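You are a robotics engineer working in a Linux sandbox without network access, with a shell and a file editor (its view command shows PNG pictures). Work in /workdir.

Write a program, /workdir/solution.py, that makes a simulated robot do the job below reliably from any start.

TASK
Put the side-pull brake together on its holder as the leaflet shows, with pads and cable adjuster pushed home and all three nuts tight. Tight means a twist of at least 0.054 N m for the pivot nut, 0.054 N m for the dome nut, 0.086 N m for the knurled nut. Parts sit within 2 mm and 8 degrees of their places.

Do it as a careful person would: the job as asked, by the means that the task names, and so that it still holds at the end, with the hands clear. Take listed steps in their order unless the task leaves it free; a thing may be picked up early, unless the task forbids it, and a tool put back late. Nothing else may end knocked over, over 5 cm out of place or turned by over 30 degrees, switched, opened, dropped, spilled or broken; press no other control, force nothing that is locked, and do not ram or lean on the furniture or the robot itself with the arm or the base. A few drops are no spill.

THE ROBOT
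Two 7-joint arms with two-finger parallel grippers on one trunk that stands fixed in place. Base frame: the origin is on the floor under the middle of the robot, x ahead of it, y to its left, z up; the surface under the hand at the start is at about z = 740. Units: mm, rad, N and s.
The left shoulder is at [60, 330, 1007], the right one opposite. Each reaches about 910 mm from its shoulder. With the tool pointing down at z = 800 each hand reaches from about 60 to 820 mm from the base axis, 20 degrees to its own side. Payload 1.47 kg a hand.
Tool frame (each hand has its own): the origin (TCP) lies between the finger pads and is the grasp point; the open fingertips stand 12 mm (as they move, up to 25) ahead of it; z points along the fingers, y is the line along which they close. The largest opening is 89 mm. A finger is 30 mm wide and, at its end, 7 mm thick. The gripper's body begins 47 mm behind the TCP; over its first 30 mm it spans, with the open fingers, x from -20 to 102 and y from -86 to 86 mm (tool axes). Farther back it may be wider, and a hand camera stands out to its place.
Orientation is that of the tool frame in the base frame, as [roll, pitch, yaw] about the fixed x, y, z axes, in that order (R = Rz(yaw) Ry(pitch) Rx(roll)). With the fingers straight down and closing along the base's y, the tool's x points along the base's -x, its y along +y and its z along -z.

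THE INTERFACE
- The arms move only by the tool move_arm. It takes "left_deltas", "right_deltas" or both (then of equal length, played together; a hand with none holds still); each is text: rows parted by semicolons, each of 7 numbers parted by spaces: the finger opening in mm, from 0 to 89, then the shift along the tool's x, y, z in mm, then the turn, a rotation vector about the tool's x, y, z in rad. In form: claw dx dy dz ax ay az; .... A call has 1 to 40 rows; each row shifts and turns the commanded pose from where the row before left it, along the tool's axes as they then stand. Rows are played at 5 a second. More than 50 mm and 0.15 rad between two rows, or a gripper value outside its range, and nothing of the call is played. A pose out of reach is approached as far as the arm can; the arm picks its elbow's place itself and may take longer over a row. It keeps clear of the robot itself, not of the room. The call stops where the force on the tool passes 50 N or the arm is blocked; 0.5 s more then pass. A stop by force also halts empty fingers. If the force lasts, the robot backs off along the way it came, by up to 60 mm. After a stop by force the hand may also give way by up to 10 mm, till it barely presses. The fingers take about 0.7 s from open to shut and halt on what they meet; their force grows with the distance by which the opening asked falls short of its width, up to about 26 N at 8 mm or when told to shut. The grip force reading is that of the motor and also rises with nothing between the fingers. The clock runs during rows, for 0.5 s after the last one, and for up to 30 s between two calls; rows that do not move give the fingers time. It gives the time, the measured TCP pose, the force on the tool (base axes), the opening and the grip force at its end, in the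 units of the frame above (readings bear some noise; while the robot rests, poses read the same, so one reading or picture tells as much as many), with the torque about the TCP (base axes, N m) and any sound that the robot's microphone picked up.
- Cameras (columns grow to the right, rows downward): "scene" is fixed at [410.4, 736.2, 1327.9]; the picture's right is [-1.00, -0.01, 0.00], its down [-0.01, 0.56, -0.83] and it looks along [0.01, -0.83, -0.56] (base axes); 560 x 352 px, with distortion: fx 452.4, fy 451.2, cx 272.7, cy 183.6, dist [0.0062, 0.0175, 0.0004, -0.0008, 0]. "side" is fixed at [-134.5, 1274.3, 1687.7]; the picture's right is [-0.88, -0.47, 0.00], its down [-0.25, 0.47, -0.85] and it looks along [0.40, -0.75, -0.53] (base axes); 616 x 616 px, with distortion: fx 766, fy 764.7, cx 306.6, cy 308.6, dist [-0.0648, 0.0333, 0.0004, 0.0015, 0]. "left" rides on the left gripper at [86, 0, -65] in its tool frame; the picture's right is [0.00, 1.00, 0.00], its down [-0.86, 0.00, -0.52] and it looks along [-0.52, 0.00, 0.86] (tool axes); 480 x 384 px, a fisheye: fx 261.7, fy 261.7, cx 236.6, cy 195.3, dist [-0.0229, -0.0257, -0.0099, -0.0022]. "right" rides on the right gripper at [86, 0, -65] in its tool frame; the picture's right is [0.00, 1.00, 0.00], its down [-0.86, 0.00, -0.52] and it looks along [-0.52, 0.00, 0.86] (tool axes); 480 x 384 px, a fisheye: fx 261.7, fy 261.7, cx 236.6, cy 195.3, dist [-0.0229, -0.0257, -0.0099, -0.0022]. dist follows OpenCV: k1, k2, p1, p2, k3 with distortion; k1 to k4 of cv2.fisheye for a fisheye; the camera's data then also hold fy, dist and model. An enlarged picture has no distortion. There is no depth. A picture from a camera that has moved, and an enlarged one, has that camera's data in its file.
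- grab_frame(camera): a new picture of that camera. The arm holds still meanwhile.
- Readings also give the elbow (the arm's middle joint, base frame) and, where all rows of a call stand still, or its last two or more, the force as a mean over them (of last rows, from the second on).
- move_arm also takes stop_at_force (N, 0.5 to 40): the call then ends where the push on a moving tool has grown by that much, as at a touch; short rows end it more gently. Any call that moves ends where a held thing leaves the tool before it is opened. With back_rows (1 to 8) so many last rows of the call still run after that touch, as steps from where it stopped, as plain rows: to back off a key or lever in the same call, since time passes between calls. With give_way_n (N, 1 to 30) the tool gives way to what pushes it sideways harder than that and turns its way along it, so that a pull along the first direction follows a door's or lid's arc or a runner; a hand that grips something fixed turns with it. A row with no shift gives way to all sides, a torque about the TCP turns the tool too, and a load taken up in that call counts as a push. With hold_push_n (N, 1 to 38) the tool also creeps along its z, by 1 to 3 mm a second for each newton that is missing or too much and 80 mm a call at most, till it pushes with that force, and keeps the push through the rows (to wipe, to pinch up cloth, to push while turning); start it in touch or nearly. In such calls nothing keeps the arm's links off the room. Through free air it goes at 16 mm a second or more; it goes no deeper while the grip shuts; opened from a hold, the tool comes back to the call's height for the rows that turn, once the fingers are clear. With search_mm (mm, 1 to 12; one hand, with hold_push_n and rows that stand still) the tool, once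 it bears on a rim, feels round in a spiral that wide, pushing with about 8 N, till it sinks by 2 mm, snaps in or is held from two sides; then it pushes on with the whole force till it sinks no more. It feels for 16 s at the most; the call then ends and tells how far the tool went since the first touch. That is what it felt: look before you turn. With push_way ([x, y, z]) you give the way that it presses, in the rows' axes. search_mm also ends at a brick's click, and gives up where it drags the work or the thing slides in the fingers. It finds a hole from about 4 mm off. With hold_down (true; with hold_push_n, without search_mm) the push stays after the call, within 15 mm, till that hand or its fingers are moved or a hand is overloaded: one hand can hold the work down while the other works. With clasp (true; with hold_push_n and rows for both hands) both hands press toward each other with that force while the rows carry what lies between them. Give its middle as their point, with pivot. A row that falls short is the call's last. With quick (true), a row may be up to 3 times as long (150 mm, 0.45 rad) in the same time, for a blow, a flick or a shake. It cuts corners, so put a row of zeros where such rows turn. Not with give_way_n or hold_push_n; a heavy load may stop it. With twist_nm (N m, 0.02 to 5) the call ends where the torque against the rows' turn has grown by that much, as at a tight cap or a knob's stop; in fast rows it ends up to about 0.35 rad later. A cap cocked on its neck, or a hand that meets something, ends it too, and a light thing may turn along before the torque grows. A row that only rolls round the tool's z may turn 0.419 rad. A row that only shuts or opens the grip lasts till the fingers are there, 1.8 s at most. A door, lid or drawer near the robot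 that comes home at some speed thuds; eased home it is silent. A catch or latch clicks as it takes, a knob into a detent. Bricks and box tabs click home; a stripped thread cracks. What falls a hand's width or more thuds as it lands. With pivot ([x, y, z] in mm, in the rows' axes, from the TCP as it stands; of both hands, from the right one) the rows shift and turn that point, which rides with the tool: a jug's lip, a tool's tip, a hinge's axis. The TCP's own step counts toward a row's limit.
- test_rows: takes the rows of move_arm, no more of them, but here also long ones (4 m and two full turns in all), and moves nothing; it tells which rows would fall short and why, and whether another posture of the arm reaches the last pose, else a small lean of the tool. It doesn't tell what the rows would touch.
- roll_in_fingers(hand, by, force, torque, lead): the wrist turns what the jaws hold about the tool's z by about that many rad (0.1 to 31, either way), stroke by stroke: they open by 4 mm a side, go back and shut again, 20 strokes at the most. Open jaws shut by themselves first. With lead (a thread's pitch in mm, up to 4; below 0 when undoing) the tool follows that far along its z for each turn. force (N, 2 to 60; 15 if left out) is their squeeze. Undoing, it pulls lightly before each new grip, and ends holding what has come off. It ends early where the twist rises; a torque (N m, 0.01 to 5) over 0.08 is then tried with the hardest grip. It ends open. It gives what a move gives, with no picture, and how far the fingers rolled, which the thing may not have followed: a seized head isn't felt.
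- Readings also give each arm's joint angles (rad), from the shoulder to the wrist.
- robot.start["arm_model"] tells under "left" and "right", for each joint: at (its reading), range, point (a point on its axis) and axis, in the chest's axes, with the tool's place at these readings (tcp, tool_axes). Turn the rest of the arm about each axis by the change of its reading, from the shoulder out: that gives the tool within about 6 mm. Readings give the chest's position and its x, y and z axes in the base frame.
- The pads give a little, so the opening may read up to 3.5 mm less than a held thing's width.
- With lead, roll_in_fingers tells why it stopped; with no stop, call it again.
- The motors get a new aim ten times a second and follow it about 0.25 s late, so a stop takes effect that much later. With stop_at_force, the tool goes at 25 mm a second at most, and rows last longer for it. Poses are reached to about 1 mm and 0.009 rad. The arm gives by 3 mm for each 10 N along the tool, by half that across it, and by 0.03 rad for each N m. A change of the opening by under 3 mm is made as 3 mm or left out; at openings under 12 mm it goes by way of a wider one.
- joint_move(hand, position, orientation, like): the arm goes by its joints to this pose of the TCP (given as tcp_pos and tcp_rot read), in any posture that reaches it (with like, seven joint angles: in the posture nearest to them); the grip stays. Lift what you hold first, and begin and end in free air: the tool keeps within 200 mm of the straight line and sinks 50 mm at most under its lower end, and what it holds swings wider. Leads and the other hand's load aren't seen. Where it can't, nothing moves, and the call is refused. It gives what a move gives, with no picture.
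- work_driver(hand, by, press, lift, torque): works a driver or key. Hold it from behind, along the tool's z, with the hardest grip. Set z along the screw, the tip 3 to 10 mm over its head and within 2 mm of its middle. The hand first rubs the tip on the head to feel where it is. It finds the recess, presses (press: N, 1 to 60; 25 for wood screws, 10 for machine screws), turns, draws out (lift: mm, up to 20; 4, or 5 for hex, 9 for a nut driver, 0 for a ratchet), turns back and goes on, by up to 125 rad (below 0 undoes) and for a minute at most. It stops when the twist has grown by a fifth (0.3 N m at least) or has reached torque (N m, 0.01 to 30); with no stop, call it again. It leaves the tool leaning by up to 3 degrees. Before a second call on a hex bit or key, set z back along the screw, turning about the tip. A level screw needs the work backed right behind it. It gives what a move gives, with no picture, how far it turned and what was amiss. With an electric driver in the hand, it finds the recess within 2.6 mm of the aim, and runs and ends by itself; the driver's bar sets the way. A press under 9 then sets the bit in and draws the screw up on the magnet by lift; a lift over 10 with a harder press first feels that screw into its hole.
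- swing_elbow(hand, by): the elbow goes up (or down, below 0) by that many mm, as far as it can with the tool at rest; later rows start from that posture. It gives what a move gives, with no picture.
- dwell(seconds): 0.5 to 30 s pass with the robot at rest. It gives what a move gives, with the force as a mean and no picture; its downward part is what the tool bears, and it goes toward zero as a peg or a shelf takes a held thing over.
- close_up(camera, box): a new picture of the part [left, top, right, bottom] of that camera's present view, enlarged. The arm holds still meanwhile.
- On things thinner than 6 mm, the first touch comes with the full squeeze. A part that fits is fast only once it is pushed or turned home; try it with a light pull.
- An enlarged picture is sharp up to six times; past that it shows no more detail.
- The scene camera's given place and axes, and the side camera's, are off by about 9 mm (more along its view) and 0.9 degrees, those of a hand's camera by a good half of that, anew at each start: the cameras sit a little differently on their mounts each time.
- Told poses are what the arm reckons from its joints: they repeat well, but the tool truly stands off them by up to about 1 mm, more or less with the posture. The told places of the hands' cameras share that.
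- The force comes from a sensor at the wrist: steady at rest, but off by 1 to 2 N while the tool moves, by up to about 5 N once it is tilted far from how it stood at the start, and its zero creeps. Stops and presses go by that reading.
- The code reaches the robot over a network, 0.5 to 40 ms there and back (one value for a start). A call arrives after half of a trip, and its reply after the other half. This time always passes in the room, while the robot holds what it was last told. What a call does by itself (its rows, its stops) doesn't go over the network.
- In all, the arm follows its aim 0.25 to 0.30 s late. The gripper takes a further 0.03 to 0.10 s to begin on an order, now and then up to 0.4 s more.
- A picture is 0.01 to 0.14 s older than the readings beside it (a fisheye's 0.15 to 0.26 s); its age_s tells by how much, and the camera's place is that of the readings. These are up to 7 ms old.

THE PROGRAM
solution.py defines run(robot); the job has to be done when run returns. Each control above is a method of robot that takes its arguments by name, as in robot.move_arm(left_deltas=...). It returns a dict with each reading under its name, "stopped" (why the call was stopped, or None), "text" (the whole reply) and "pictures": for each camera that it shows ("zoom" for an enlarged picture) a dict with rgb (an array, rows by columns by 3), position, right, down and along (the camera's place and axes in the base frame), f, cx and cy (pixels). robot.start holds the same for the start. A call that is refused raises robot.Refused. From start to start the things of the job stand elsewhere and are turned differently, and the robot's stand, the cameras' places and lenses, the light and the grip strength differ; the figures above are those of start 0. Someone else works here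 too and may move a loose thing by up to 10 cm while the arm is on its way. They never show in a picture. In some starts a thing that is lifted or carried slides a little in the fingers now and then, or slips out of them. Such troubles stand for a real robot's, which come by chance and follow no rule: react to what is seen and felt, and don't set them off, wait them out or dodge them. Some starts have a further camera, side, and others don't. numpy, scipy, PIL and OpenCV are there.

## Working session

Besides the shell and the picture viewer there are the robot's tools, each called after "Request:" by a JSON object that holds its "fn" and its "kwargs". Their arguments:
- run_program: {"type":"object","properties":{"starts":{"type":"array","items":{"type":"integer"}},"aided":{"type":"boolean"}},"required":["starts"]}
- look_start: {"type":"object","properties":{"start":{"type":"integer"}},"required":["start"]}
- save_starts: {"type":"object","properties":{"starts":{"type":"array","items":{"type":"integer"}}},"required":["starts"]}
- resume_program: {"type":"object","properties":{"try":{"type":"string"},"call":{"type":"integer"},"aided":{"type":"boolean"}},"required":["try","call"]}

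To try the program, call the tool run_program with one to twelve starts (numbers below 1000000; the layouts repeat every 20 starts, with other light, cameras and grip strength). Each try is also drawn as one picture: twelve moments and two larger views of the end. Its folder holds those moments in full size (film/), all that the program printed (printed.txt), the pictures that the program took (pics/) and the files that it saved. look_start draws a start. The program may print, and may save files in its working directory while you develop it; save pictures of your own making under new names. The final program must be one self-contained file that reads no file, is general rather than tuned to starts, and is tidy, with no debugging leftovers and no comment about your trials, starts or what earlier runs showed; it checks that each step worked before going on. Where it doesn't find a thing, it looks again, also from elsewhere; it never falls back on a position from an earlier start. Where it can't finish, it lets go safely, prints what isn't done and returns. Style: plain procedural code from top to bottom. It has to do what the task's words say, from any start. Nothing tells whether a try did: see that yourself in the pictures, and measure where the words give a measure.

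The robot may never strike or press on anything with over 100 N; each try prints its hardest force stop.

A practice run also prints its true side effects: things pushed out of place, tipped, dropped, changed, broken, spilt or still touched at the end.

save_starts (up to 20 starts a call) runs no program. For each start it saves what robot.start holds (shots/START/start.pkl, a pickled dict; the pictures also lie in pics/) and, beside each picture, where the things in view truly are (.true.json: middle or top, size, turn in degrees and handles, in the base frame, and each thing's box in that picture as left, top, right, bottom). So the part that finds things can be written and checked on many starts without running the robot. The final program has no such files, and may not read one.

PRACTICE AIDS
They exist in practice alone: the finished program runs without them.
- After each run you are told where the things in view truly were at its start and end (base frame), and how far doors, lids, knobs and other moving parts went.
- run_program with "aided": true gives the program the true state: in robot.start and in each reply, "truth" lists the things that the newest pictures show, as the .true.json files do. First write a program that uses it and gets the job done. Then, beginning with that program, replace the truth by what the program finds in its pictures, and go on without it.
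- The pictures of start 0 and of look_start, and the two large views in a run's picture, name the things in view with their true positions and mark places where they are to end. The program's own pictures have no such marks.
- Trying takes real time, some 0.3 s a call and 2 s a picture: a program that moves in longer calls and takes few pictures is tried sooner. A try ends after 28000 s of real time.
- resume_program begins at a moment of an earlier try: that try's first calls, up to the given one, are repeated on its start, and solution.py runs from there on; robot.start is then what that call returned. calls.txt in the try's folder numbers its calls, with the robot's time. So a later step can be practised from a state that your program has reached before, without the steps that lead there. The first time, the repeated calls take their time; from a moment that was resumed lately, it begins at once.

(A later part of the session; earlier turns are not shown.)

```bash
cd /workdir; cat src/a_geom.py src/b_fit.py src/c_models.py
```

```text
from contextlib import suppress
from functools import lru_cache
from itertools import count, product
from types import SimpleNamespace

import numpy as np
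import cv2
from scipy.interpolate import CubicSpline
from scipy.spatial.transform import Rotation

X, Y, Z = np.eye(3)


# ---------------------------------------------------------------- frames

def unit(v):
    v = np.asarray(v, float)
    return v / np.maximum(np.linalg.norm(v, axis=-1, keepdims=True), 1e-12)


def frame(p=(0, 0, 0), R=None):
    T = np.eye(4)
    T[:3, 3] = p
    if R is not None:
        T[:3, :3] = R
    return T


def shift(x=0.0, y=0.0, z=0.0):
    return frame((x, y, z))


def turn(axis, angle=1.0):
    return frame(R=cv2.Rodrigues(np.asarray(axis, float) * angle)[0])


def nudge(v):
    """The frame of a shift v[:3] and a rotation vector v[3:]."""
    return frame(v[:3], cv2.Rodrigues(np.array(v[3:6], float))[0])


def inv(T):
    return frame(-T[:3, :3].T @ T[:3, 3], T[:3, :3].T)


def apply(T, points):
    return np.asarray(points, float) @ T[:3, :3].T + T[:3, 3]


def rotvec(T):
    return Rotation.from_matrix(T[:3, :3]).as_rotvec()


def wrap(angle):
    return (angle + np.pi) % (2 * np.pi) - np.pi


def heading(v):
    return np.arctan2(v[1], v[0])


def tilt(T):
    return np.arccos(np.clip(T[2, 2], -1, 1))


def swing(a, b):
    """The shortest rotation that takes direction a to direction b."""
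    a, b = unit(a), unit(b)
    axis = np.cross(a, b)
    if np.linalg.norm(axis) < 1e-9:
        axis = np.cross(a, X if abs(a[0]) < 0.9 else Y)
    return turn(unit(axis), np.arccos(np.clip(a @ b, -1, 1)))


# ---------------------------------------------------------------- shapes
# A shape is a list of lofts; a loft is an array of rings (rings x corners x 3) with convex bands between them.

def lathe(profile, T=np.eye(4), n=24, phase=0.0):
    """A body of revolution about the z axis of T from (radius, height) pairs; n = 6 gives a hexagon."""
    a = phase + np.arange(n) * 2 * np.pi / n
    grow = 1.0 if n < 12 else 2 / (1 + np.cos(np.pi / n))
    return apply(T, [np.c_[grow * r * np.cos(a), grow * r * np.sin(a), np.full(n, z)] for r, z in profile])


def post(x, y, r, z0, z1, n=24):
    return lathe([(r, z0), (r, z1)], shift(x, y), n)


def prism(outline, z0, z1, T=np.eye(4)):
    return apply(T, [np.c_[outline, np.full(len(outline), z)] for z in (z0, z1)])


def box(x0, x1, y0, y1, z0, z1):
    return prism([(x0, y0), (x1, y0), (x1, y1), (x0, y1)], z0, z1)


def tube(knots, bands=10, n=12):
    """A bent bar of oval section through knots (x, y, z, half width, half height)."""
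    spline = CubicSpline(np.linspace(0, 1, len(knots)), np.array(knots, float))
    s = np.linspace(0, 1, bands + 1)
    k, along = spline(s), unit(spline(s, 1)[:, :3])
    side = unit(np.cross(Z, along))
    up = np.cross(along, side)
    a = np.arange(n)[None, :, None] * 2 * np.pi / n
    return k[:, None, :3] + (side * k[:, 3:4])[:, None] * np.cos(a) + (up * k[:, 4:5])[:, None] * np.sin(a)


def placed(T, shape):
    return [apply(T, loft) for loft in shape]


def mesh(shape, holes=()):
    """Edges (ends and the normals of both faces) and convex blocks of a shape; holes are rims (frame, radius)."""
    edges, blocks = [], []
    for rings in shape:
        nxt = np.roll(rings, -1, 1)
        middle = rings.mean(1, keepdims=True)
        flat = unit(np.cross(rings - middle, nxt - middle).sum(1, keepdims=True))
        way = np.sign(((middle[-1] - middle[0]) * flat.mean(0)).sum())
        flat = way * flat
        side = way * unit(np.cross(nxt[1:] - rings[:-1], rings[1:] - nxt[:-1]))
        ones = np.ones((1, rings.shape[1], 1))
        below, above = np.concatenate([-flat[:1] * ones, side]), np.concatenate([side, flat[-1:] * ones])
        edges.append(np.stack([rings[:-1], rings[1:], np.roll(side, 1, 1), side], 2).reshape(-1, 4, 3))
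        edges.append(np.stack([rings, nxt, below, above], 2).reshape(-1, 4, 3))
        for k in range(len(side)):
            normals = np.concatenate([side[k], -flat[k], flat[k + 1]])
            reach = (normals @ rings[k:k + 2].reshape(-1, 3).T).max(1)
            blocks.append(np.c_[normals, reach][np.arange(26) % len(normals)])
    for T, radius in holes:
        rim = lathe([(radius, 0)], T)[0]
        up = np.tile(T[:3, 2], (len(rim), 1))
        edges.append(np.stack([rim, np.roll(rim, -1, 0), up, np.zeros_like(up)], 1))
    return {"shape": shape, "edges": np.concatenate(edges), "blocks": np.array(blocks, np.float32)}


def hidden(points, eye, blocks, slack=0.15):
    """Which points are behind one of the convex blocks, as seen from eye."""
    if len(points) == 0:
        return np.zeros(0, bool)
    normals = blocks[..., :3]
    room = (blocks[..., 3] - slack - normals @ eye.astype(np.float32))[..., None]
    rate = normals @ (points - eye).T.astype(np.float32)
    t = room / np.where(np.abs(rate) < 1e-6, np.float32(1e-6), rate)
    enter = np.where(rate < 0, t, 0).max(1)
    leave = np.where(rate >= 0, t, 1).min(1)
    return (enter < np.minimum(leave, 1)).any(0)


# ---------------------------------------------------------------- fitting shapes to pictures
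# A view is a dict: rgb, f, cx, cy and cam, the camera's frame (x right, y down, z along) in the base frame.

def project(view, points):
    """Pixels of points that are given in the camera's frame."""
    return points[..., :2] / np.maximum(points[..., 2:], 1.0) * view["f"] + (view["cx"], view["cy"])


def pixels(view, points):
    return project(view, apply(inv(view["cam"]), points))


def on_level(view, uv, z):
    """Where the rays through pixels uv meet the level plane at height z."""
    uv = np.asarray(uv, float)
    rays = np.concatenate([(uv - (view["cx"], view["cy"])) / view["f"], np.ones(uv.shape[:-1] + (1,))], -1)
    rays = rays @ view["cam"][:3, :3].T
    eye = view["cam"][:3, 3]
    return eye + rays * ((z - eye[2]) / np.minimum(rays[..., 2:], -1e-3))


def tones(view):
    """The picture in lightness and two colour channels, with the dark range stretched."""
    if "tones" not in view:
        c = cv2.GaussianBlur(np.log(view["rgb"].astype(np.float32) + 25), (0, 0), 0.9)
        mix = np.array([[0.33, 0.34, 0.33], [1.0, -1.0, 0.0], [0.4, 0.4, -0.8]], np.float32)
        view["tones"] = c @ mix.T
    return view["tones"]


def outline(view, model, T, covers=(), spacing=5.0):
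    """Points on the visible edges of a model whose frame in the camera's frame is T.

    Returns their places on the model, their pixels, the edges' normals in the picture (outward on the
    silhouette), which of them are on the silhouette, and (edge index, share of its length).
    """
    edges = model["edges"]
    eye = inv(T)[:3, 3]
    sight = unit(eye - edges[:, :2].mean(1))
    f1, f2 = (edges[:, 2] * sight).sum(1), (edges[:, 3] * sight).sum(1)
    sharp = (edges[:, 2] * edges[:, 3]).sum(1) < 0.6
    rim = f1 * f2 < 0
    index = np.flatnonzero(rim | (sharp & (np.maximum(f1, f2) > 0.15)))
    ends = project(view, apply(T, edges[index, :2]))
    length = np.linalg.norm(ends[:, 1] - ends[:, 0], axis=1)
    total = np.cumsum(np.minimum(length, 2000))
    marks = np.arange(spacing / 2, total[-1], spacing)
    k = np.searchsorted(total, marks)
    share = 1 - (total[k] - marks) / np.minimum(length[k], 2000)
    e = edges[index[k]]
    points = e[:, 0] + (e[:, 1] - e[:, 0]) * share[:, None]
    seen = apply(T, points)
    uv = project(view, seen)
    h, w = view["rgb"].shape[:2]
    keep = (uv[:, 0] > 4) & (uv[:, 0] < w - 5) & (uv[:, 1] > 4) & (uv[:, 1] < h - 5) & (seen[:, 2] > 20)
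    keep[keep] = ~hidden(points[keep], eye, model["blocks"])
    for cover, C in covers:
        keep[keep] = ~hidden(apply(inv(C), seen[keep]), inv(C)[:3, 3], cover["blocks"], cover.get("slack", 0.15))
    normal = unit(ends[k, 1] - ends[k, 0])[:, ::-1] * (1, -1)
    outward = project(view, apply(T, points + 0.1 * (e[:, 2] + e[:, 3]))) - uv
    normal *= np.where((normal * outward).sum(1) < 0, -1, 1)[:, None]
    return points[keep], uv[keep], normal[keep], rim[index[k]][keep], (index[k][keep], share[keep])


def profiles(image, uv, normal, reach):
    """The image along each normal, from -reach to +reach pixels."""
    steps = np.arange(-reach, reach + 1)
    total = 0
    for aside in (-1.5, 0, 1.5):
        at = (uv + aside * normal[:, ::-1] * (1, -1))[:, None] + normal[:, None] * steps[:, None]
        total = total + cv2.remap(image, at.astype(np.float32), None, cv2.INTER_LINEAR, borderMode=cv2.BORDER_REPLICATE)
    return total / 3


def find_edges(view, uv, normal, reach):
    """For each point, how far along its normal the best edge lies, and how clear it is (0 to 1)."""
    line = profiles(tones(view), uv, normal, reach + 2)
    slope = np.linalg.norm(line[:, 2:] - line[:, :-2], axis=2) / 2
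    mid = slope[:, 1:-1]
    peak = (mid >= slope[:, :-2]) & (mid > slope[:, 2:])
    steps = np.arange(-reach, reach + 1)
    clear = mid ** 2 / (mid ** 2 + 0.03 ** 2)
    k = (peak * clear * mid ** 0.3 * np.exp(-1.2 * (steps / reach) ** 2)).argmax(1)
    i = np.arange(len(k))
    a, b, c = slope[i, k], slope[i, k + 1], slope[i, k + 2]
    fine = np.clip((a - c) / np.minimum(2 * (a - 2 * b + c), -1e-9), -0.5, 0.5)
    return steps[k] + fine, (clear * peak)[i, k]


def find_borders(share, uv, normal, reach):
    """As find_edges, for where a map of shares falls from high inside to low outside."""
    line = profiles(share, uv, normal, reach + 4)
    fall = sum(line[:, 4 - k:line.shape[1] - 4 - k] - line[:, 4 + k:line.shape[1] - 4 + k] for k in (1, 2, 3, 4)) / 4
    steps = np.arange(-reach, reach + 1)
    k = (fall * np.exp(-0.5 * (steps / reach) ** 2)).argmax(1)
    return steps[k], np.clip(1.5 * fall[np.arange(len(k)), k], 0, 1)


def fit(sights, start, spread, reaches=(12, 8, 5, 3, 3), spacing=5.0, colour=None):
    """Adjusts parameters until the models' edges lie on the pictures' edges.

    sights(q) lists (view, model, the model's frame in the camera's frame, covers). spread is how far each
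    parameter may be from start. With colour, silhouettes are laid on the borders of that map of the views.
    Returns the parameters and the share of the edges that were found.
    """
    q, spread = np.array(start, float), np.array(spread, float)
    quality = 0.0
    for reach in reaches:
        found = []
        for view, model, T, covers in sights(q):
            points, uv, normal, rim = outline(view, model, T, covers, spacing)[:4]
            if len(uv) == 0:
                offset = clear = np.zeros(0)
            elif colour:
                offset, clear = find_borders(view[colour], uv, normal, reach)
                clear = clear * rim
            else:
                offset, clear = find_edges(view, uv, normal, reach)
            found.append((points, normal, (uv * normal).sum(1) + offset, clear))
        clear = np.concatenate([f[3] for f in found])
        if len(clear) < 12:
            return q, 0.0

        def misses(p):
            return np.concatenate([(project(s[0], apply(s[2], f[0])) * f[1]).sum(1) - f[2]
                                   for s, f in zip(sights(p), found)])

        miss = misses(q)
        J = np.stack([(misses(q + 1e-4 * spread * d) - miss) * 1e4 for d in np.eye(len(q))], 1)
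        step = np.zeros(len(q))
        for width in (0.6 * reach, 0.4 * reach, 0.25 * reach, 0.25 * reach):
            weight = 0.1 * clear / (1 + ((miss + J @ step) / width) ** 2) ** 2
            step = -np.linalg.solve((J.T * weight) @ J + np.eye(len(q)), (J.T * weight) @ miss + (q - start) / spread)
        q = q + step * spread
        quality = float(np.mean(clear * np.exp(-0.5 * ((miss + J @ step) / 1.2) ** 2)))
    return q, quality


# ---------------------------------------------------------------- the things of the job
# Site frame: its origin is where the pivot bolt's axis meets the board's top, x points from the rim block to the
# bolt, z up. A part's frame has its origin under the middle of its hole and stands as the site frame does once
# the part is fitted. All in mm.

PLATE_TOP, BOLT_TOP, SHOE_TOP, STUD_TOP, BOARD_THICK = 18.0, 60.0, 18.0, 17.0, 9.0
PLATE = (-75, 47, -62, 74)
BOARD = (-180, 100, -245, 245)
STUD = (-4.3, 56.5)
SHOE_X, SHOE_BACK = -52.2, 23.8
ALONG_X = turn(Y, np.pi / 2)
BARREL = shift(36.0, 56.5, 2.8) @ ALONG_X
PEGS = {"first brass washer": (-15, 125), "nylon washer": (-15, 170), "second brass washer": (-15, 215),
        "cable washer": (-75, 125), "dome nut": (-75, 170), "pivot nut": (-75, 215), "return spring": (60, 140)}
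PEG_TOP = 8.0
TIGHT = {"nut": 0.054, "dome": 0.054, "knurled": 0.086}
FREE_ENTRY = {"nut": 3.8, "dome": 0.7, "knurled": 3.4}  # how far a nut slips on before its thread takes
CRADLE = shift(-140.5, 215, 6.5)
ROUND = ("spacer", "brass", "nylon", "steel", "knurled")
NUTS = ("nut", "dome", "knurled")
WASHERS = ("brass", "nylon", "steel")
ARMS = ("red", "silver")
PUSHED = ("pad", "adjuster")
KEYED = ARMS + ("spring",)  # free to swing on the bolt, but right only one way round


def holder_shape():
    """The plate, the pivot bolt, the arms' rests, the rim block with its foot, the shoes' stops, the spring's pins."""
    x0, x1, y0, y1 = PLATE
    plate = np.array([box(x0 + bevel, x1 - bevel, y0 + bevel, y1 - bevel, z, z)[0]
                      for bevel, z in ((2.2, 0), (0, 2.2), (0, 16.55), (1.45, PLATE_TOP))])
    shape = [plate, lathe([(2.9, PLATE_TOP), (2.9, 58.95), (2.0, BOLT_TOP)]),
             post(-0.55, 42.15, 3.55, PLATE_TOP, 33.9), post(27.5, 34.1, 3.55, PLATE_TOP, 41.9),
             box(-59.8, -44.3, -9, 9, 19, 43.1), box(-60.15, -44.1, -17.05, 17.05, PLATE_TOP, 19)]
    for s in (-1, 1):
        shape.append(lathe([(2.2, PLATE_TOP), (2.2, 23.7), (1.8, 24.6)], shift(-52.1, s * 30.05), 16))
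        shape.append(lathe([(1.8, PLATE_TOP), (1.8, 30), (1.4, 31)], shift(-26.15, s * 16.5), 16))
    return shape


def rack_shape():
    """The pegs, stands and sockets on the board."""
    shape = [post(x, y, 4.5 if "nut" in name else 6, 0, PEG_TOP, 12) for name, (x, y) in PEGS.items()]
    for x, y, top, lever in ((65, -185.5, 16, (-0.5, 42.2)), (-66, -185.5, 24, (27.5, 34.2))):
        shape += [post(x, y, 7.5, 0, top, 12), post(x, y, 2.5, top, top + 4, 12),
                  post(x + lever[0], y + lever[1], 3.5, 0, top, 12)]
    for y in (95, 150):
        shape.append(box(-151, -129, y - 11.5, y + 11.5, 0, 8))
    return shape + [box(-140.5, -127.5, y, y + 2.5, 0, 3.5) for y in (206, 221.5)]


def shoe_shape(s, top):
    """The pad's shoe with the lug and nut behind it; s is the side of the rim that it is on."""
    shape = [box(SHOE_X - 8.1, SHOE_X + 8.1, *sorted((s * SHOE_BACK, s * 26)), top - 34, top),
             box(-60, -43.3, *sorted((s * 26, s * 30.3)), -0.6, 6.5),
             lathe([(4.1, 30.3), (4.1, 34.6)], shift(SHOE_X, 0, 3) @ turn(X, -s * np.pi / 2), 6, np.pi / 6)]
    for k in (-1, 1):
        wall = [(8.2, SHOE_BACK), (6.7, 17.55), (4.7, 17.55), (6.15, SHOE_BACK)]
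        shape.append(prism([(SHOE_X + k * x, s * y) for x, y in wall], top - 34, top))
    return shape


def ring(radius, height, hole, bevel=0.0, n=24):
    profile = [(radius, 0), (radius, height)]
    if bevel:
        profile = [(radius - bevel, 0), (radius, 1.45 * bevel), (radius, height - 1.45 * bevel), (radius - bevel, height)]
    return mesh([lathe(profile, n=n)], [(shift(z=height), hole), (turn(X, np.pi), hole)])


BOW = np.array([(-1.5, 5.1, 3, 6.5, 3.0), (-7.6, 19.4, 3, 6.5, 2.95), (-20.3, 31.0, 3, 5.8, 2.7),
                (-35.3, 32.4, 3, 5.0, 2.4), (-45.8, 28.1, 3, 4.0, 2.6)])
RED_BARS = [BOW * (1, -1, 1, 1, 1), np.array([(-0.2, 5.2, 3, 6.45, 2.85), (1.65, 21.3, 3, 6.05, 2.85),
                                              (0.35, 36.8, 3, 5.65, 2.6), (-3.4, 54, 3, 5.4, 2.6)])]
SILVER_BARS = [BOW, np.array([(3.3, 2.8, 3, 6.6, 3.0), (17.9, 16.4, 3, 6.05, 2.9), (27.1, 33.8, 3, 5.7, 2.6),
                              (30.2, 52, 2.8, 5.2, 2.65)])]
WIRE = np.array([(x, y, 3, 0.8, 0.8) for x, y in ((2.7, 6.9), (8.6, 12.6), (11, 19.4), (7.9, 26.2), (1.6, 27.9),
                                                   (-5.8, 25.1), (-14.5, 21.9), (-22.5, 21), (-30.8, 21))])
HUB, HUB_HOLES = post(0, 0, 8.95, 0.1, 5.8), [(shift(z=5.8), 3.3), (turn(X, np.pi), 3.3)]

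HOLDER = mesh(holder_shape())
RACK = mesh(rack_shape())
SLAB = mesh([box(*BOARD, -BOARD_THICK, -1.5)])
LEAFLET = mesh([prism([(0, 0), (193, 0), (147, 265)], -210, 210, turn(X, np.pi / 2))])
RED = [HUB, post(*STUD, 7.5, 0.1, 6), tube(RED_BARS[0]), tube(RED_BARS[1], 6)]
SILVER = [HUB, lathe([(6.75, -12), (6.75, 0)], BARREL), tube(SILVER_BARS[0]), tube(SILVER_BARS[1], 6)]
MODELS = {
    "holder": HOLDER,
    "spacer": ring(8.95, 8, 3.5, 0.3),
    "spring": mesh([post(0, 0, 7.9, 0, 6), tube(WIRE, 12, 6), tube(WIRE * (1, -1, 1, 1, 1), 12, 6)],
                   [(shift(z=6), 3.5), (turn(X, np.pi), 3.5)]),
    "brass": ring(8.25, 2, 3.4),
    "nylon": ring(8.4, 2, 3.3),
    "steel": ring(7.35, 2, 3.3),
    "red": mesh(RED + [lathe([(2.95, 6), (2.95, 15.9), (2.0, STUD_TOP)], shift(*STUD), 16)]
                + shoe_shape(-1, SHOE_TOP), HUB_HOLES),
    "silver": mesh(SILVER + shoe_shape(1, SHOE_TOP - 8),
                   HUB_HOLES + [(BARREL, 3.7), (BARREL @ shift(z=-12) @ turn(X, np.pi), 3.7)]),
    "nut": ring(5.8, 5, 3.25, n=6),
    "dome": mesh([lathe([(5.8, 0), (5.8, 5)], n=6),
                  lathe([(4.7, 5), (4.7, 6.3), (4.3, 8.1), (3.3, 9.6), (1.8, 10.65), (0.3, 11)], n=16)],
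                 [(turn(X, np.pi), 3.25)]),
    "knurled": ring(7.9, 8, 3.3, 0.55),
    "pad": mesh([box(-6.5, 0.5, -4.5, 4.5, 0, 42), prism([(0.5, -4.5), (6.5, -6), (6.5, 6), (0.5, 4.5)], 0, 42)]),
    "adjuster": mesh([lathe([(6.45, 0), (6.45, 13)], ALONG_X), lathe([(2, -17.8), (2.8, -16.9), (2.8, 0)], ALONG_X, 16)]),
}
MODELS["pad"]["edges"] = mesh([prism([(-6.5, -4.5), (0.5, -4.5), (6.5, -6), (6.5, 6), (0.5, 4.5), (-6.5, 4.5)], 0, 42)])["edges"]
COLOURS = {"spacer": "black", "spring": "black", "nut": "black", "pad": "black", "red": "red", "brass": "brass",
           "knurled": "brass", "adjuster": "brass", "nylon": "grey", "steel": "grey", "silver": "grey", "dome": "grey"}
for kind, model in MODELS.items():
    model["points"] = np.concatenate([loft.reshape(-1, 3) for loft in model["shape"]])
    model["middle"] = (model["points"].min(0) + model["points"].max(0)) / 2
    model["radius"] = np.linalg.norm(model["points"] - model["middle"], axis=1).max()
    model["painted"] = {"red": RED, "spring": model["shape"][:1]}.get(kind, model["shape"])


def resting_turns(kind, upset=False):
    """The ways in which a part may lie; with upset, the rarer ones."""
    def spin(T, span, step):
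        return [turn(Z, np.radians(a)) @ T for a in np.arange(0, span, step)]

    upright, side = np.eye(4), turn(X, np.pi / 2)
    if kind in ARMS:
        rings = ((62, 12), (95, 14), (128, 12), (158, 7), (180, 1)) if upset else ((0, 1), (15, 6), (30, 12))
        return [T for lean, n in rings for a in np.arange(n) * 2 * np.pi / n
                for T in spin(turn((np.cos(a), np.sin(a), 0), np.radians(lean)), 360, 15)]
    if kind == "pad":
        return (spin(upright, 360, 10) + spin(side @ turn(Z, -0.115), 360, 10)
                + spin(turn(Y, np.pi / 2), 180, 10) + spin(turn(Y, -np.pi / 2), 180, 10))
    if kind == "spring":
        return spin(upright, 360, 15)
    if kind == "adjuster":
        return [ALONG_X] + spin(upright, 360, 10)
    lying = spin(side, 360 if kind == "dome" else 180, 15) + spin(turn(X, 0.8), 360, 30)
    return lying + (spin(upright, 60, 15) if kind in ("nut", "dome") else [upright])


def floor_at(points):
    """The height of the table, the board or the holder's plate under points."""
    level = np.full(points.shape[:-1], -BOARD_THICK)
    for T, (x0, x1, y0, y1), top in ((np.eye(4), BOARD, 0), (world.holder.pose, PLATE, PLATE_TOP)):
        x, y = np.moveaxis((points[..., :2] - T[:2, 3]) @ T[:2, :2], -1, 0)
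        level = np.where((x >= x0) & (x <= x1) & (y >= y0) & (y <= y1), top, level)
    return level


def leaflet_at(points, margin):
    """The height of the leaflet's stand, grown by a margin, under points; till it is seen it counts as endless."""
    T = shift(BOARD[1] + 32) if world.leaflet is None else world.leaflet
    x, y = np.moveaxis((points[..., :2] - T[:2, 3]) @ T[:2, :2], -1, 0)
    within = (np.abs(y) < 214 + margin) | (world.leaflet is None)
    return np.where(within, np.minimum((x + margin) * 1.8, 265 + margin), -90) - BOARD_THICK


# ---------------------------------------------------------------- the hand

DOWN = frame(R=np.diag([-1.0, 1.0, -1.0]))
LENS = frame((86.5, 0, -65), np.c_[Y, unit((-0.8557, 0, -0.5175)), unit((-0.5175, 0, 0.8557))])


def tip(opening):
    """How far the fingertips stand ahead of the TCP."""
    return -30.4 + np.sqrt(55.0 ** 2 - (opening / 2 - 8.7) ** 2)


def finger_model(opening):
    """Both fingers with their pads, in the tool's frame."""
    shape = []
    for half, end, near, far in ((15.5, tip(opening), 2.2, 7.25), (14.65, tip(opening) - 1.05, 0.15, 2.2)):
        corner = [(half - 2.2 + 2.2 * np.cos(a), end - 2.2 + 2.2 * np.sin(a)) for a in (0, np.pi / 4, np.pi / 2)]
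        plate = [(half, end - 38)] + corner + [(-x, z) for x, z in corner[::-1]] + [(-half, end - 38)]
        shape += [prism(plate, s * (opening / 2 + near), s * (opening / 2 + far), turn(X, np.pi / 2)) for s in (-1, 1)]
    return mesh(shape)


def knuckle_model(opening):
    """Blocks that hold the linkage behind the fingertips and the gripper's body."""
    shape = [box(-40, 24, -60, 60, -90, -45)]
    for s in (-1, 1):
        shape.append(box(-13, 13, *sorted((s * (opening / 2 + 7), s * (opening / 2 + 16))), -40, tip(opening) - 11))
        shape.append(box(-17, 17, *sorted((s * (opening / 2 - 1), s * (opening / 2 + 42))), -60, tip(opening) - 27))
    return mesh(shape)


def hand_boxes(opening):
    """The room that the hand takes: middles and half sizes of boxes in the tool's frame."""
    w, t = opening / 2, tip(opening)
    spans = [(-20, 22, -58, 58, -75, -46), (-42, 42, -62, 62, -260, -75), (40, 106, -19, 19, -125, -48)]
    for s in (-1, 1):
        for x, near, far, z0, z1 in ((15.3, 0, 7.3, t - 13, t), (15.3, 0, 13, t - 30, t - 13),
                                     (15.3, 0, 22, t - 45, t - 30), (17, 0, 42, -62, t - 45)):
            spans.append((-x, x, *sorted((s * (w + near), s * (w + far))), z0, z1))
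    spans = np.array(spans, float).reshape(-1, 3, 2)
    return spans.mean(2), np.diff(spans, axis=2)[..., 0] / 2


@lru_cache
def hand_points(opening):
    """Points on the edges and the front faces of the hand, in the tool's frame."""
    points = []
    for middle, half in zip(*hand_boxes(opening)):
        n = np.ceil(2 * half / (3.0 if half[1] < 7 else 9.0)).astype(int) + 1
        grid = np.stack(np.meshgrid(*[np.linspace(-1, 1, k) for k in n]), -1).reshape(-1, 3)
        on_edge = (np.abs(grid) > 0.999).sum(1) >= 2
        points.append(middle + half * grid[on_edge | (grid[:, 2] > 0.999) | (np.abs(grid[:, 0]) > 0.999)])
    return np.concatenate(points)


OPEN_HAND = hand_points(89)
```

```bash
cd /workdir && ls && wc -l src/*.py && cat build.sh && cat devhooks.py && cat mock.py
```

```text
D3.pkl
build.sh
collect.py
dev.py
devhooks.py
exp.py
exp_old.py
lib0.py
m0.txt
m1.txt
m_holder.py
m_holder2.py
m_holder3.py
m_red.py
m_silver.py
m_small.py
m_small2.py
m_stand.py
mock.py
mont.py
pics
runs
shots
solution.py
src
src_bak_0130
src_bak_0330
src_bak_0545
src_bak_0715
src_bak_1040
start0
t1.py
t10.py
t11.py
t12.py
t13.py
t14.py
t15.py
t16.py
t17.py
t18.py
t19.py
t2.py
t20.py
t21.py
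t22.py
t23.py
t24.py
t25.py
t26.py
t27.py
t28.py
t29.py
t3.py
t30.py
t31.py
t32.py
t4.py
t5.py
t6.py
t7.py
t8.py
t9.py
tr.py
tri.py
  147 src/a_geom.py
  138 src/b_fit.py
  210 src/c_models.py
  240 src/d_motion.py
  154 src/e_look.py
  330 src/f_find.py
  262 src/g_plan.py
  375 src/h_work.py
  183 src/i_job.py
 2039 total
#!/bin/sh
cd /workdir; cat src/[a-y]_*.py devhooks.py ${1:-exp.py} > solution.py; python3 -c "import ast;ast.parse(open('solution.py').read())"


# ======== development hooks
import pickle as _pk, glob, os as _os, time as _time, traceback as _tb
np.set_printoptions(precision=2,suppress=True,linewidth=250,legacy='1.25')
_LOG=open('log.txt','w'); _N=[0]; _T0=_time.time(); _META=open('views.pk','wb')
LIMIT=[1900,6000]
def note(*w): print('%.0f'%world.reply['clock'],*w,file=_LOG,flush=True)
def snd(): return [l for l in world.reply['text'].split('\n') if not l.startswith(('left','right','clock','chest'))] or ''
_picture=picture
def picture(hand,window):
    if world.reply['clock']>LIMIT[0] or _time.time()-_T0>LIMIT[1]: raise SystemError('watchdog')
    v=_picture(hand,window)
    k={a:b for a,b in v.items() if a!='rgb'}
    k.update(mount=hand.mount,hand=hand.name,board=hand.board,site=hand.site,clock=world.reply['clock'],held=hand.held,holder=world.holder.pose,poses=[(p.pose,p.fitted) for p in world.parts])
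    k['n']=v['n']=_N[0]; _N[0]+=1
    _pk.dump(k,_META); _META.flush(); return v
def save_state(tag):
    M=[(p,p.model) for p in world.parts+[world.holder]]
    for p,_ in M: p.model=None
    _pk.dump(dict(hands=world.hands,parts=world.parts,busy=world.busy,holder=world.holder,leaflet=world.leaflet),open('state_%s_%.1f.pkl'%(tag,world.reply['clock']),'wb'))
    for p,m in M: p.model=m
    note('REAL',round(_time.time()-_T0),'cpu',round(_time.process_time()))
def load_state(robot,f):
    d=_pk.load(open(glob.glob(f)[0],'rb')); world.robot=robot; world.reply=robot.start
    world.hands,world.parts,world.busy,world.holder=d['hands'],d['parts'],d['busy'],d['holder']
    world.leaflet=d.get('leaflet')
    for p in world.parts+[world.holder]: p.model=MODELS[p.kind]
_add_part=add_part
def add_part(part):
    save_state('%02d'%world.parts.index(part) if False else '%02d'%[p is part for p in world.parts].index(True))
    return _add_part(part)
_move=move
def move(hand,*g,**k):
    _move(hand,*g,**k)
    if snd(): note('SOUND',snd())
_run=run
def run(robot):
    try: _run(robot)
    except BaseException:
        note('EXC',_tb.format_exc()); raise
    finally: save_state('end')
_play=play
def play(hand,frames,openings=None,**o):
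    a0=hand.aim; j0=read(hand,'joint angles'); e0=read(hand,'elbow') if hand.name+'_elbow' in world.reply else None
    r=_play(hand,frames,openings,**o)
    if r=='the arm fell short':
        note('SHORT',hand.name,'from',a0[:3,3].round(),round(yaw_of(hand,a0),2),'to',frames[-1][:3,3].round(),round(yaw_of(hand,frames[-1]),2),'at',tool(hand)[:3,3].round(),round(yaw_of(hand,tool(hand)),2),'lean',round(lean_of(tool(hand))),len(frames),'j0',j0,e0,'j',read(hand,'joint angles'),read(hand,'elbow'),snd())
    return r
"""Crude offline mock: exercises control flow only (vision is stubbed)."""
import sys,random
exec(open('dev.py').read())
seed=int(sys.argv[1]); PF=float(sys.argv[2]); random.seed(seed)
def snd(): return ''
LIMIT=[0,0]
if len(sys.argv)>3: import os as _os; exec(open(sys.argv[3]).read())
def note(*w): print('%.0f'%world.reply['clock'],*w)
SITE=shift(535,30,749)
class Robot:
    class Refused(Exception): pass
    def __init__(s):
        s.T={'left':stance((377,267,1100),0),'right':stance((446,-121,995),0)}; s.w={'left':88.,'right':88.}; s.clock=0; s.turned=0; s.m=0; s.f=np.zeros(3)
        s.j7={'left':random.choice([-2,2]),'right':-2}
        s.start=s.reply()
    def joint_move(s,hand,position,orientation,like):
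        s.T[hand]=frame(position,Rotation.from_euler('xyz',orientation).as_matrix()); s.j7[hand]=-2; return s.reply()
    def reply(s,stopped=None):
        r=dict(clock=s.clock,stopped=stopped,text='every row is in reach',pictures={h:dict(f=261.7,cx=236,cy=195,dist=[0,0,0,0],rgb=np.zeros((384,480,3),np.uint8)) for h in s.T})
        for h,T in s.T.items():
            r[h+'_tcp_pos']=T[:3,3].round(1); r[h+'_tcp_rot']=Rotation.from_matrix(T[:3,:3]).as_euler('xyz'); r[h+'_ft_force']=s.f*1; r[h+'_moment']=[0,0,s.m]; r[h+'_gripper_width']=s.w[h]; r[h+'_grasp_force']=0; r[h+'_joint angles']=[0,0,0,0,0,0,s.j7[h]]
        return r
    def test_rows(s,**k):
        t=list(k.values())[0].split(';'); assert len(t)<=40
        return dict(text='every row is in reach' if random.random()>PF*2 else 'no')
    def move_arm(s,**k):
        h='left' if 'left_deltas' in k else 'right'; rows=[np.array(r.split(),float) for r in k[h+'_deltas'].split(';')]; assert len(rows)<=40
        for r in rows:
            assert 0<=r[0]<=89 and np.linalg.norm(r[1:4])<=50,r
            assert np.linalg.norm(r[4:])<=0.15 or (np.abs(r[4:6]).max()<0.02 and abs(r[6])<=0.419),r
            s.T[h]=s.T[h]@nudge(r[1:]); s.clock+=0.2
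            if r[0]>0: s.w[h]=r[0]; s.m=0
            elif s.w[h]>GAP[0]+1: s.w[h]=GAP[0] if random.random()>PF else 0
            if s.m: s.m=min(s.m+0.02,0.13)
            elif TI[0] and r[0]==0 and abs(r[6])>0.03: s.m=0.06
            if 'twist_nm' in k:
                s.turned+=abs(r[6])
                if s.turned>25: s.turned=0; s.m=0.06; TI[0]=1; return s.reply('the torque grew')
        if 'search_mm' in k: assert len(k['push_way'])==3
        s.clock+=0.5
        if 'stop_at_force' in k and random.random()<PF: return s.reply('as much as was asked')
        if random.random()<PF/10: return s.reply('force')
        return s.reply()
    def close_up(s,camera,box):
        C=s.T[camera]@LENS; assert box[0]>=0 and box[2]<=480 and box[1]>=0 and box[3]<=384,box
        return dict(pictures=dict(zoom=dict(rgb=np.full((120,120,3),100,np.uint8),f=150.,cx=60,cy=60,position=C[:3,3],right=C[:3,0],down=C[:3,1],along=C[:3,2])))
GAP=[10]; TI=[0]
_choose=choose
def choose(p,pl,lim):
    plan=_choose(p,pl,lim)
    TI[0]=0
    if plan: GAP[0]=plan.gap
    return plan
_picture=picture
def picture(h,w):
    v=_picture(h,w); v['n']=0; return v
def fit(sights,start,spread,*a,**k):
    sights(np.array(start,float)); return np.array(start,float),(0.8 if random.random()>PF else 0.1)
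def spot_holder(v,top): return np.array([521.,36.]),0.
def find_site(hand): move(hand,stance((400,0,1020),0)); return SITE,look(hand,SITE[:3,3],100)
def colour_match(*a): return 0.8
def likeness(h,v,c): return np.ones(v['rgb'].shape[:2],np.float32)
WHERE={'spacer':shift(108,145,0)@turn(Y,np.pi/2),'red':shift(0,-140,14),'silver':shift(-100,-200,22),'knurled':shift(-105,-20,0),'pad':shift(-210,165,-3.5)@turn(X,np.pi/2)}
def truth_of(part):
    if part.last is not None and -180<part.last[0]<100 and abs(part.last[1])<240: return shift(*part.last[:2],{'red':14,'silver':22}.get(part.kind,0))
    return WHERE.get(part.kind,part.home)
def blobs(hand,view,colour,radius): return [(0.8,centre(p.model,truth_of(p))) for p in world.parts if p.pose is None and COLOURS[p.kind]==colour]
def recognise(hand,part,views,guess,upset=False):
    T=truth_of(part); return ((0.8 if np.linalg.norm((centre(part.model,T)-guess)[:2])<20 and random.random()>PF else 0.1),T)
_fl=find_leaflet
def find_leaflet(v): _fl(v); world.leaflet=shift(160,0,-9)
R=Robot(); run(R); print('clock',R.clock)
```

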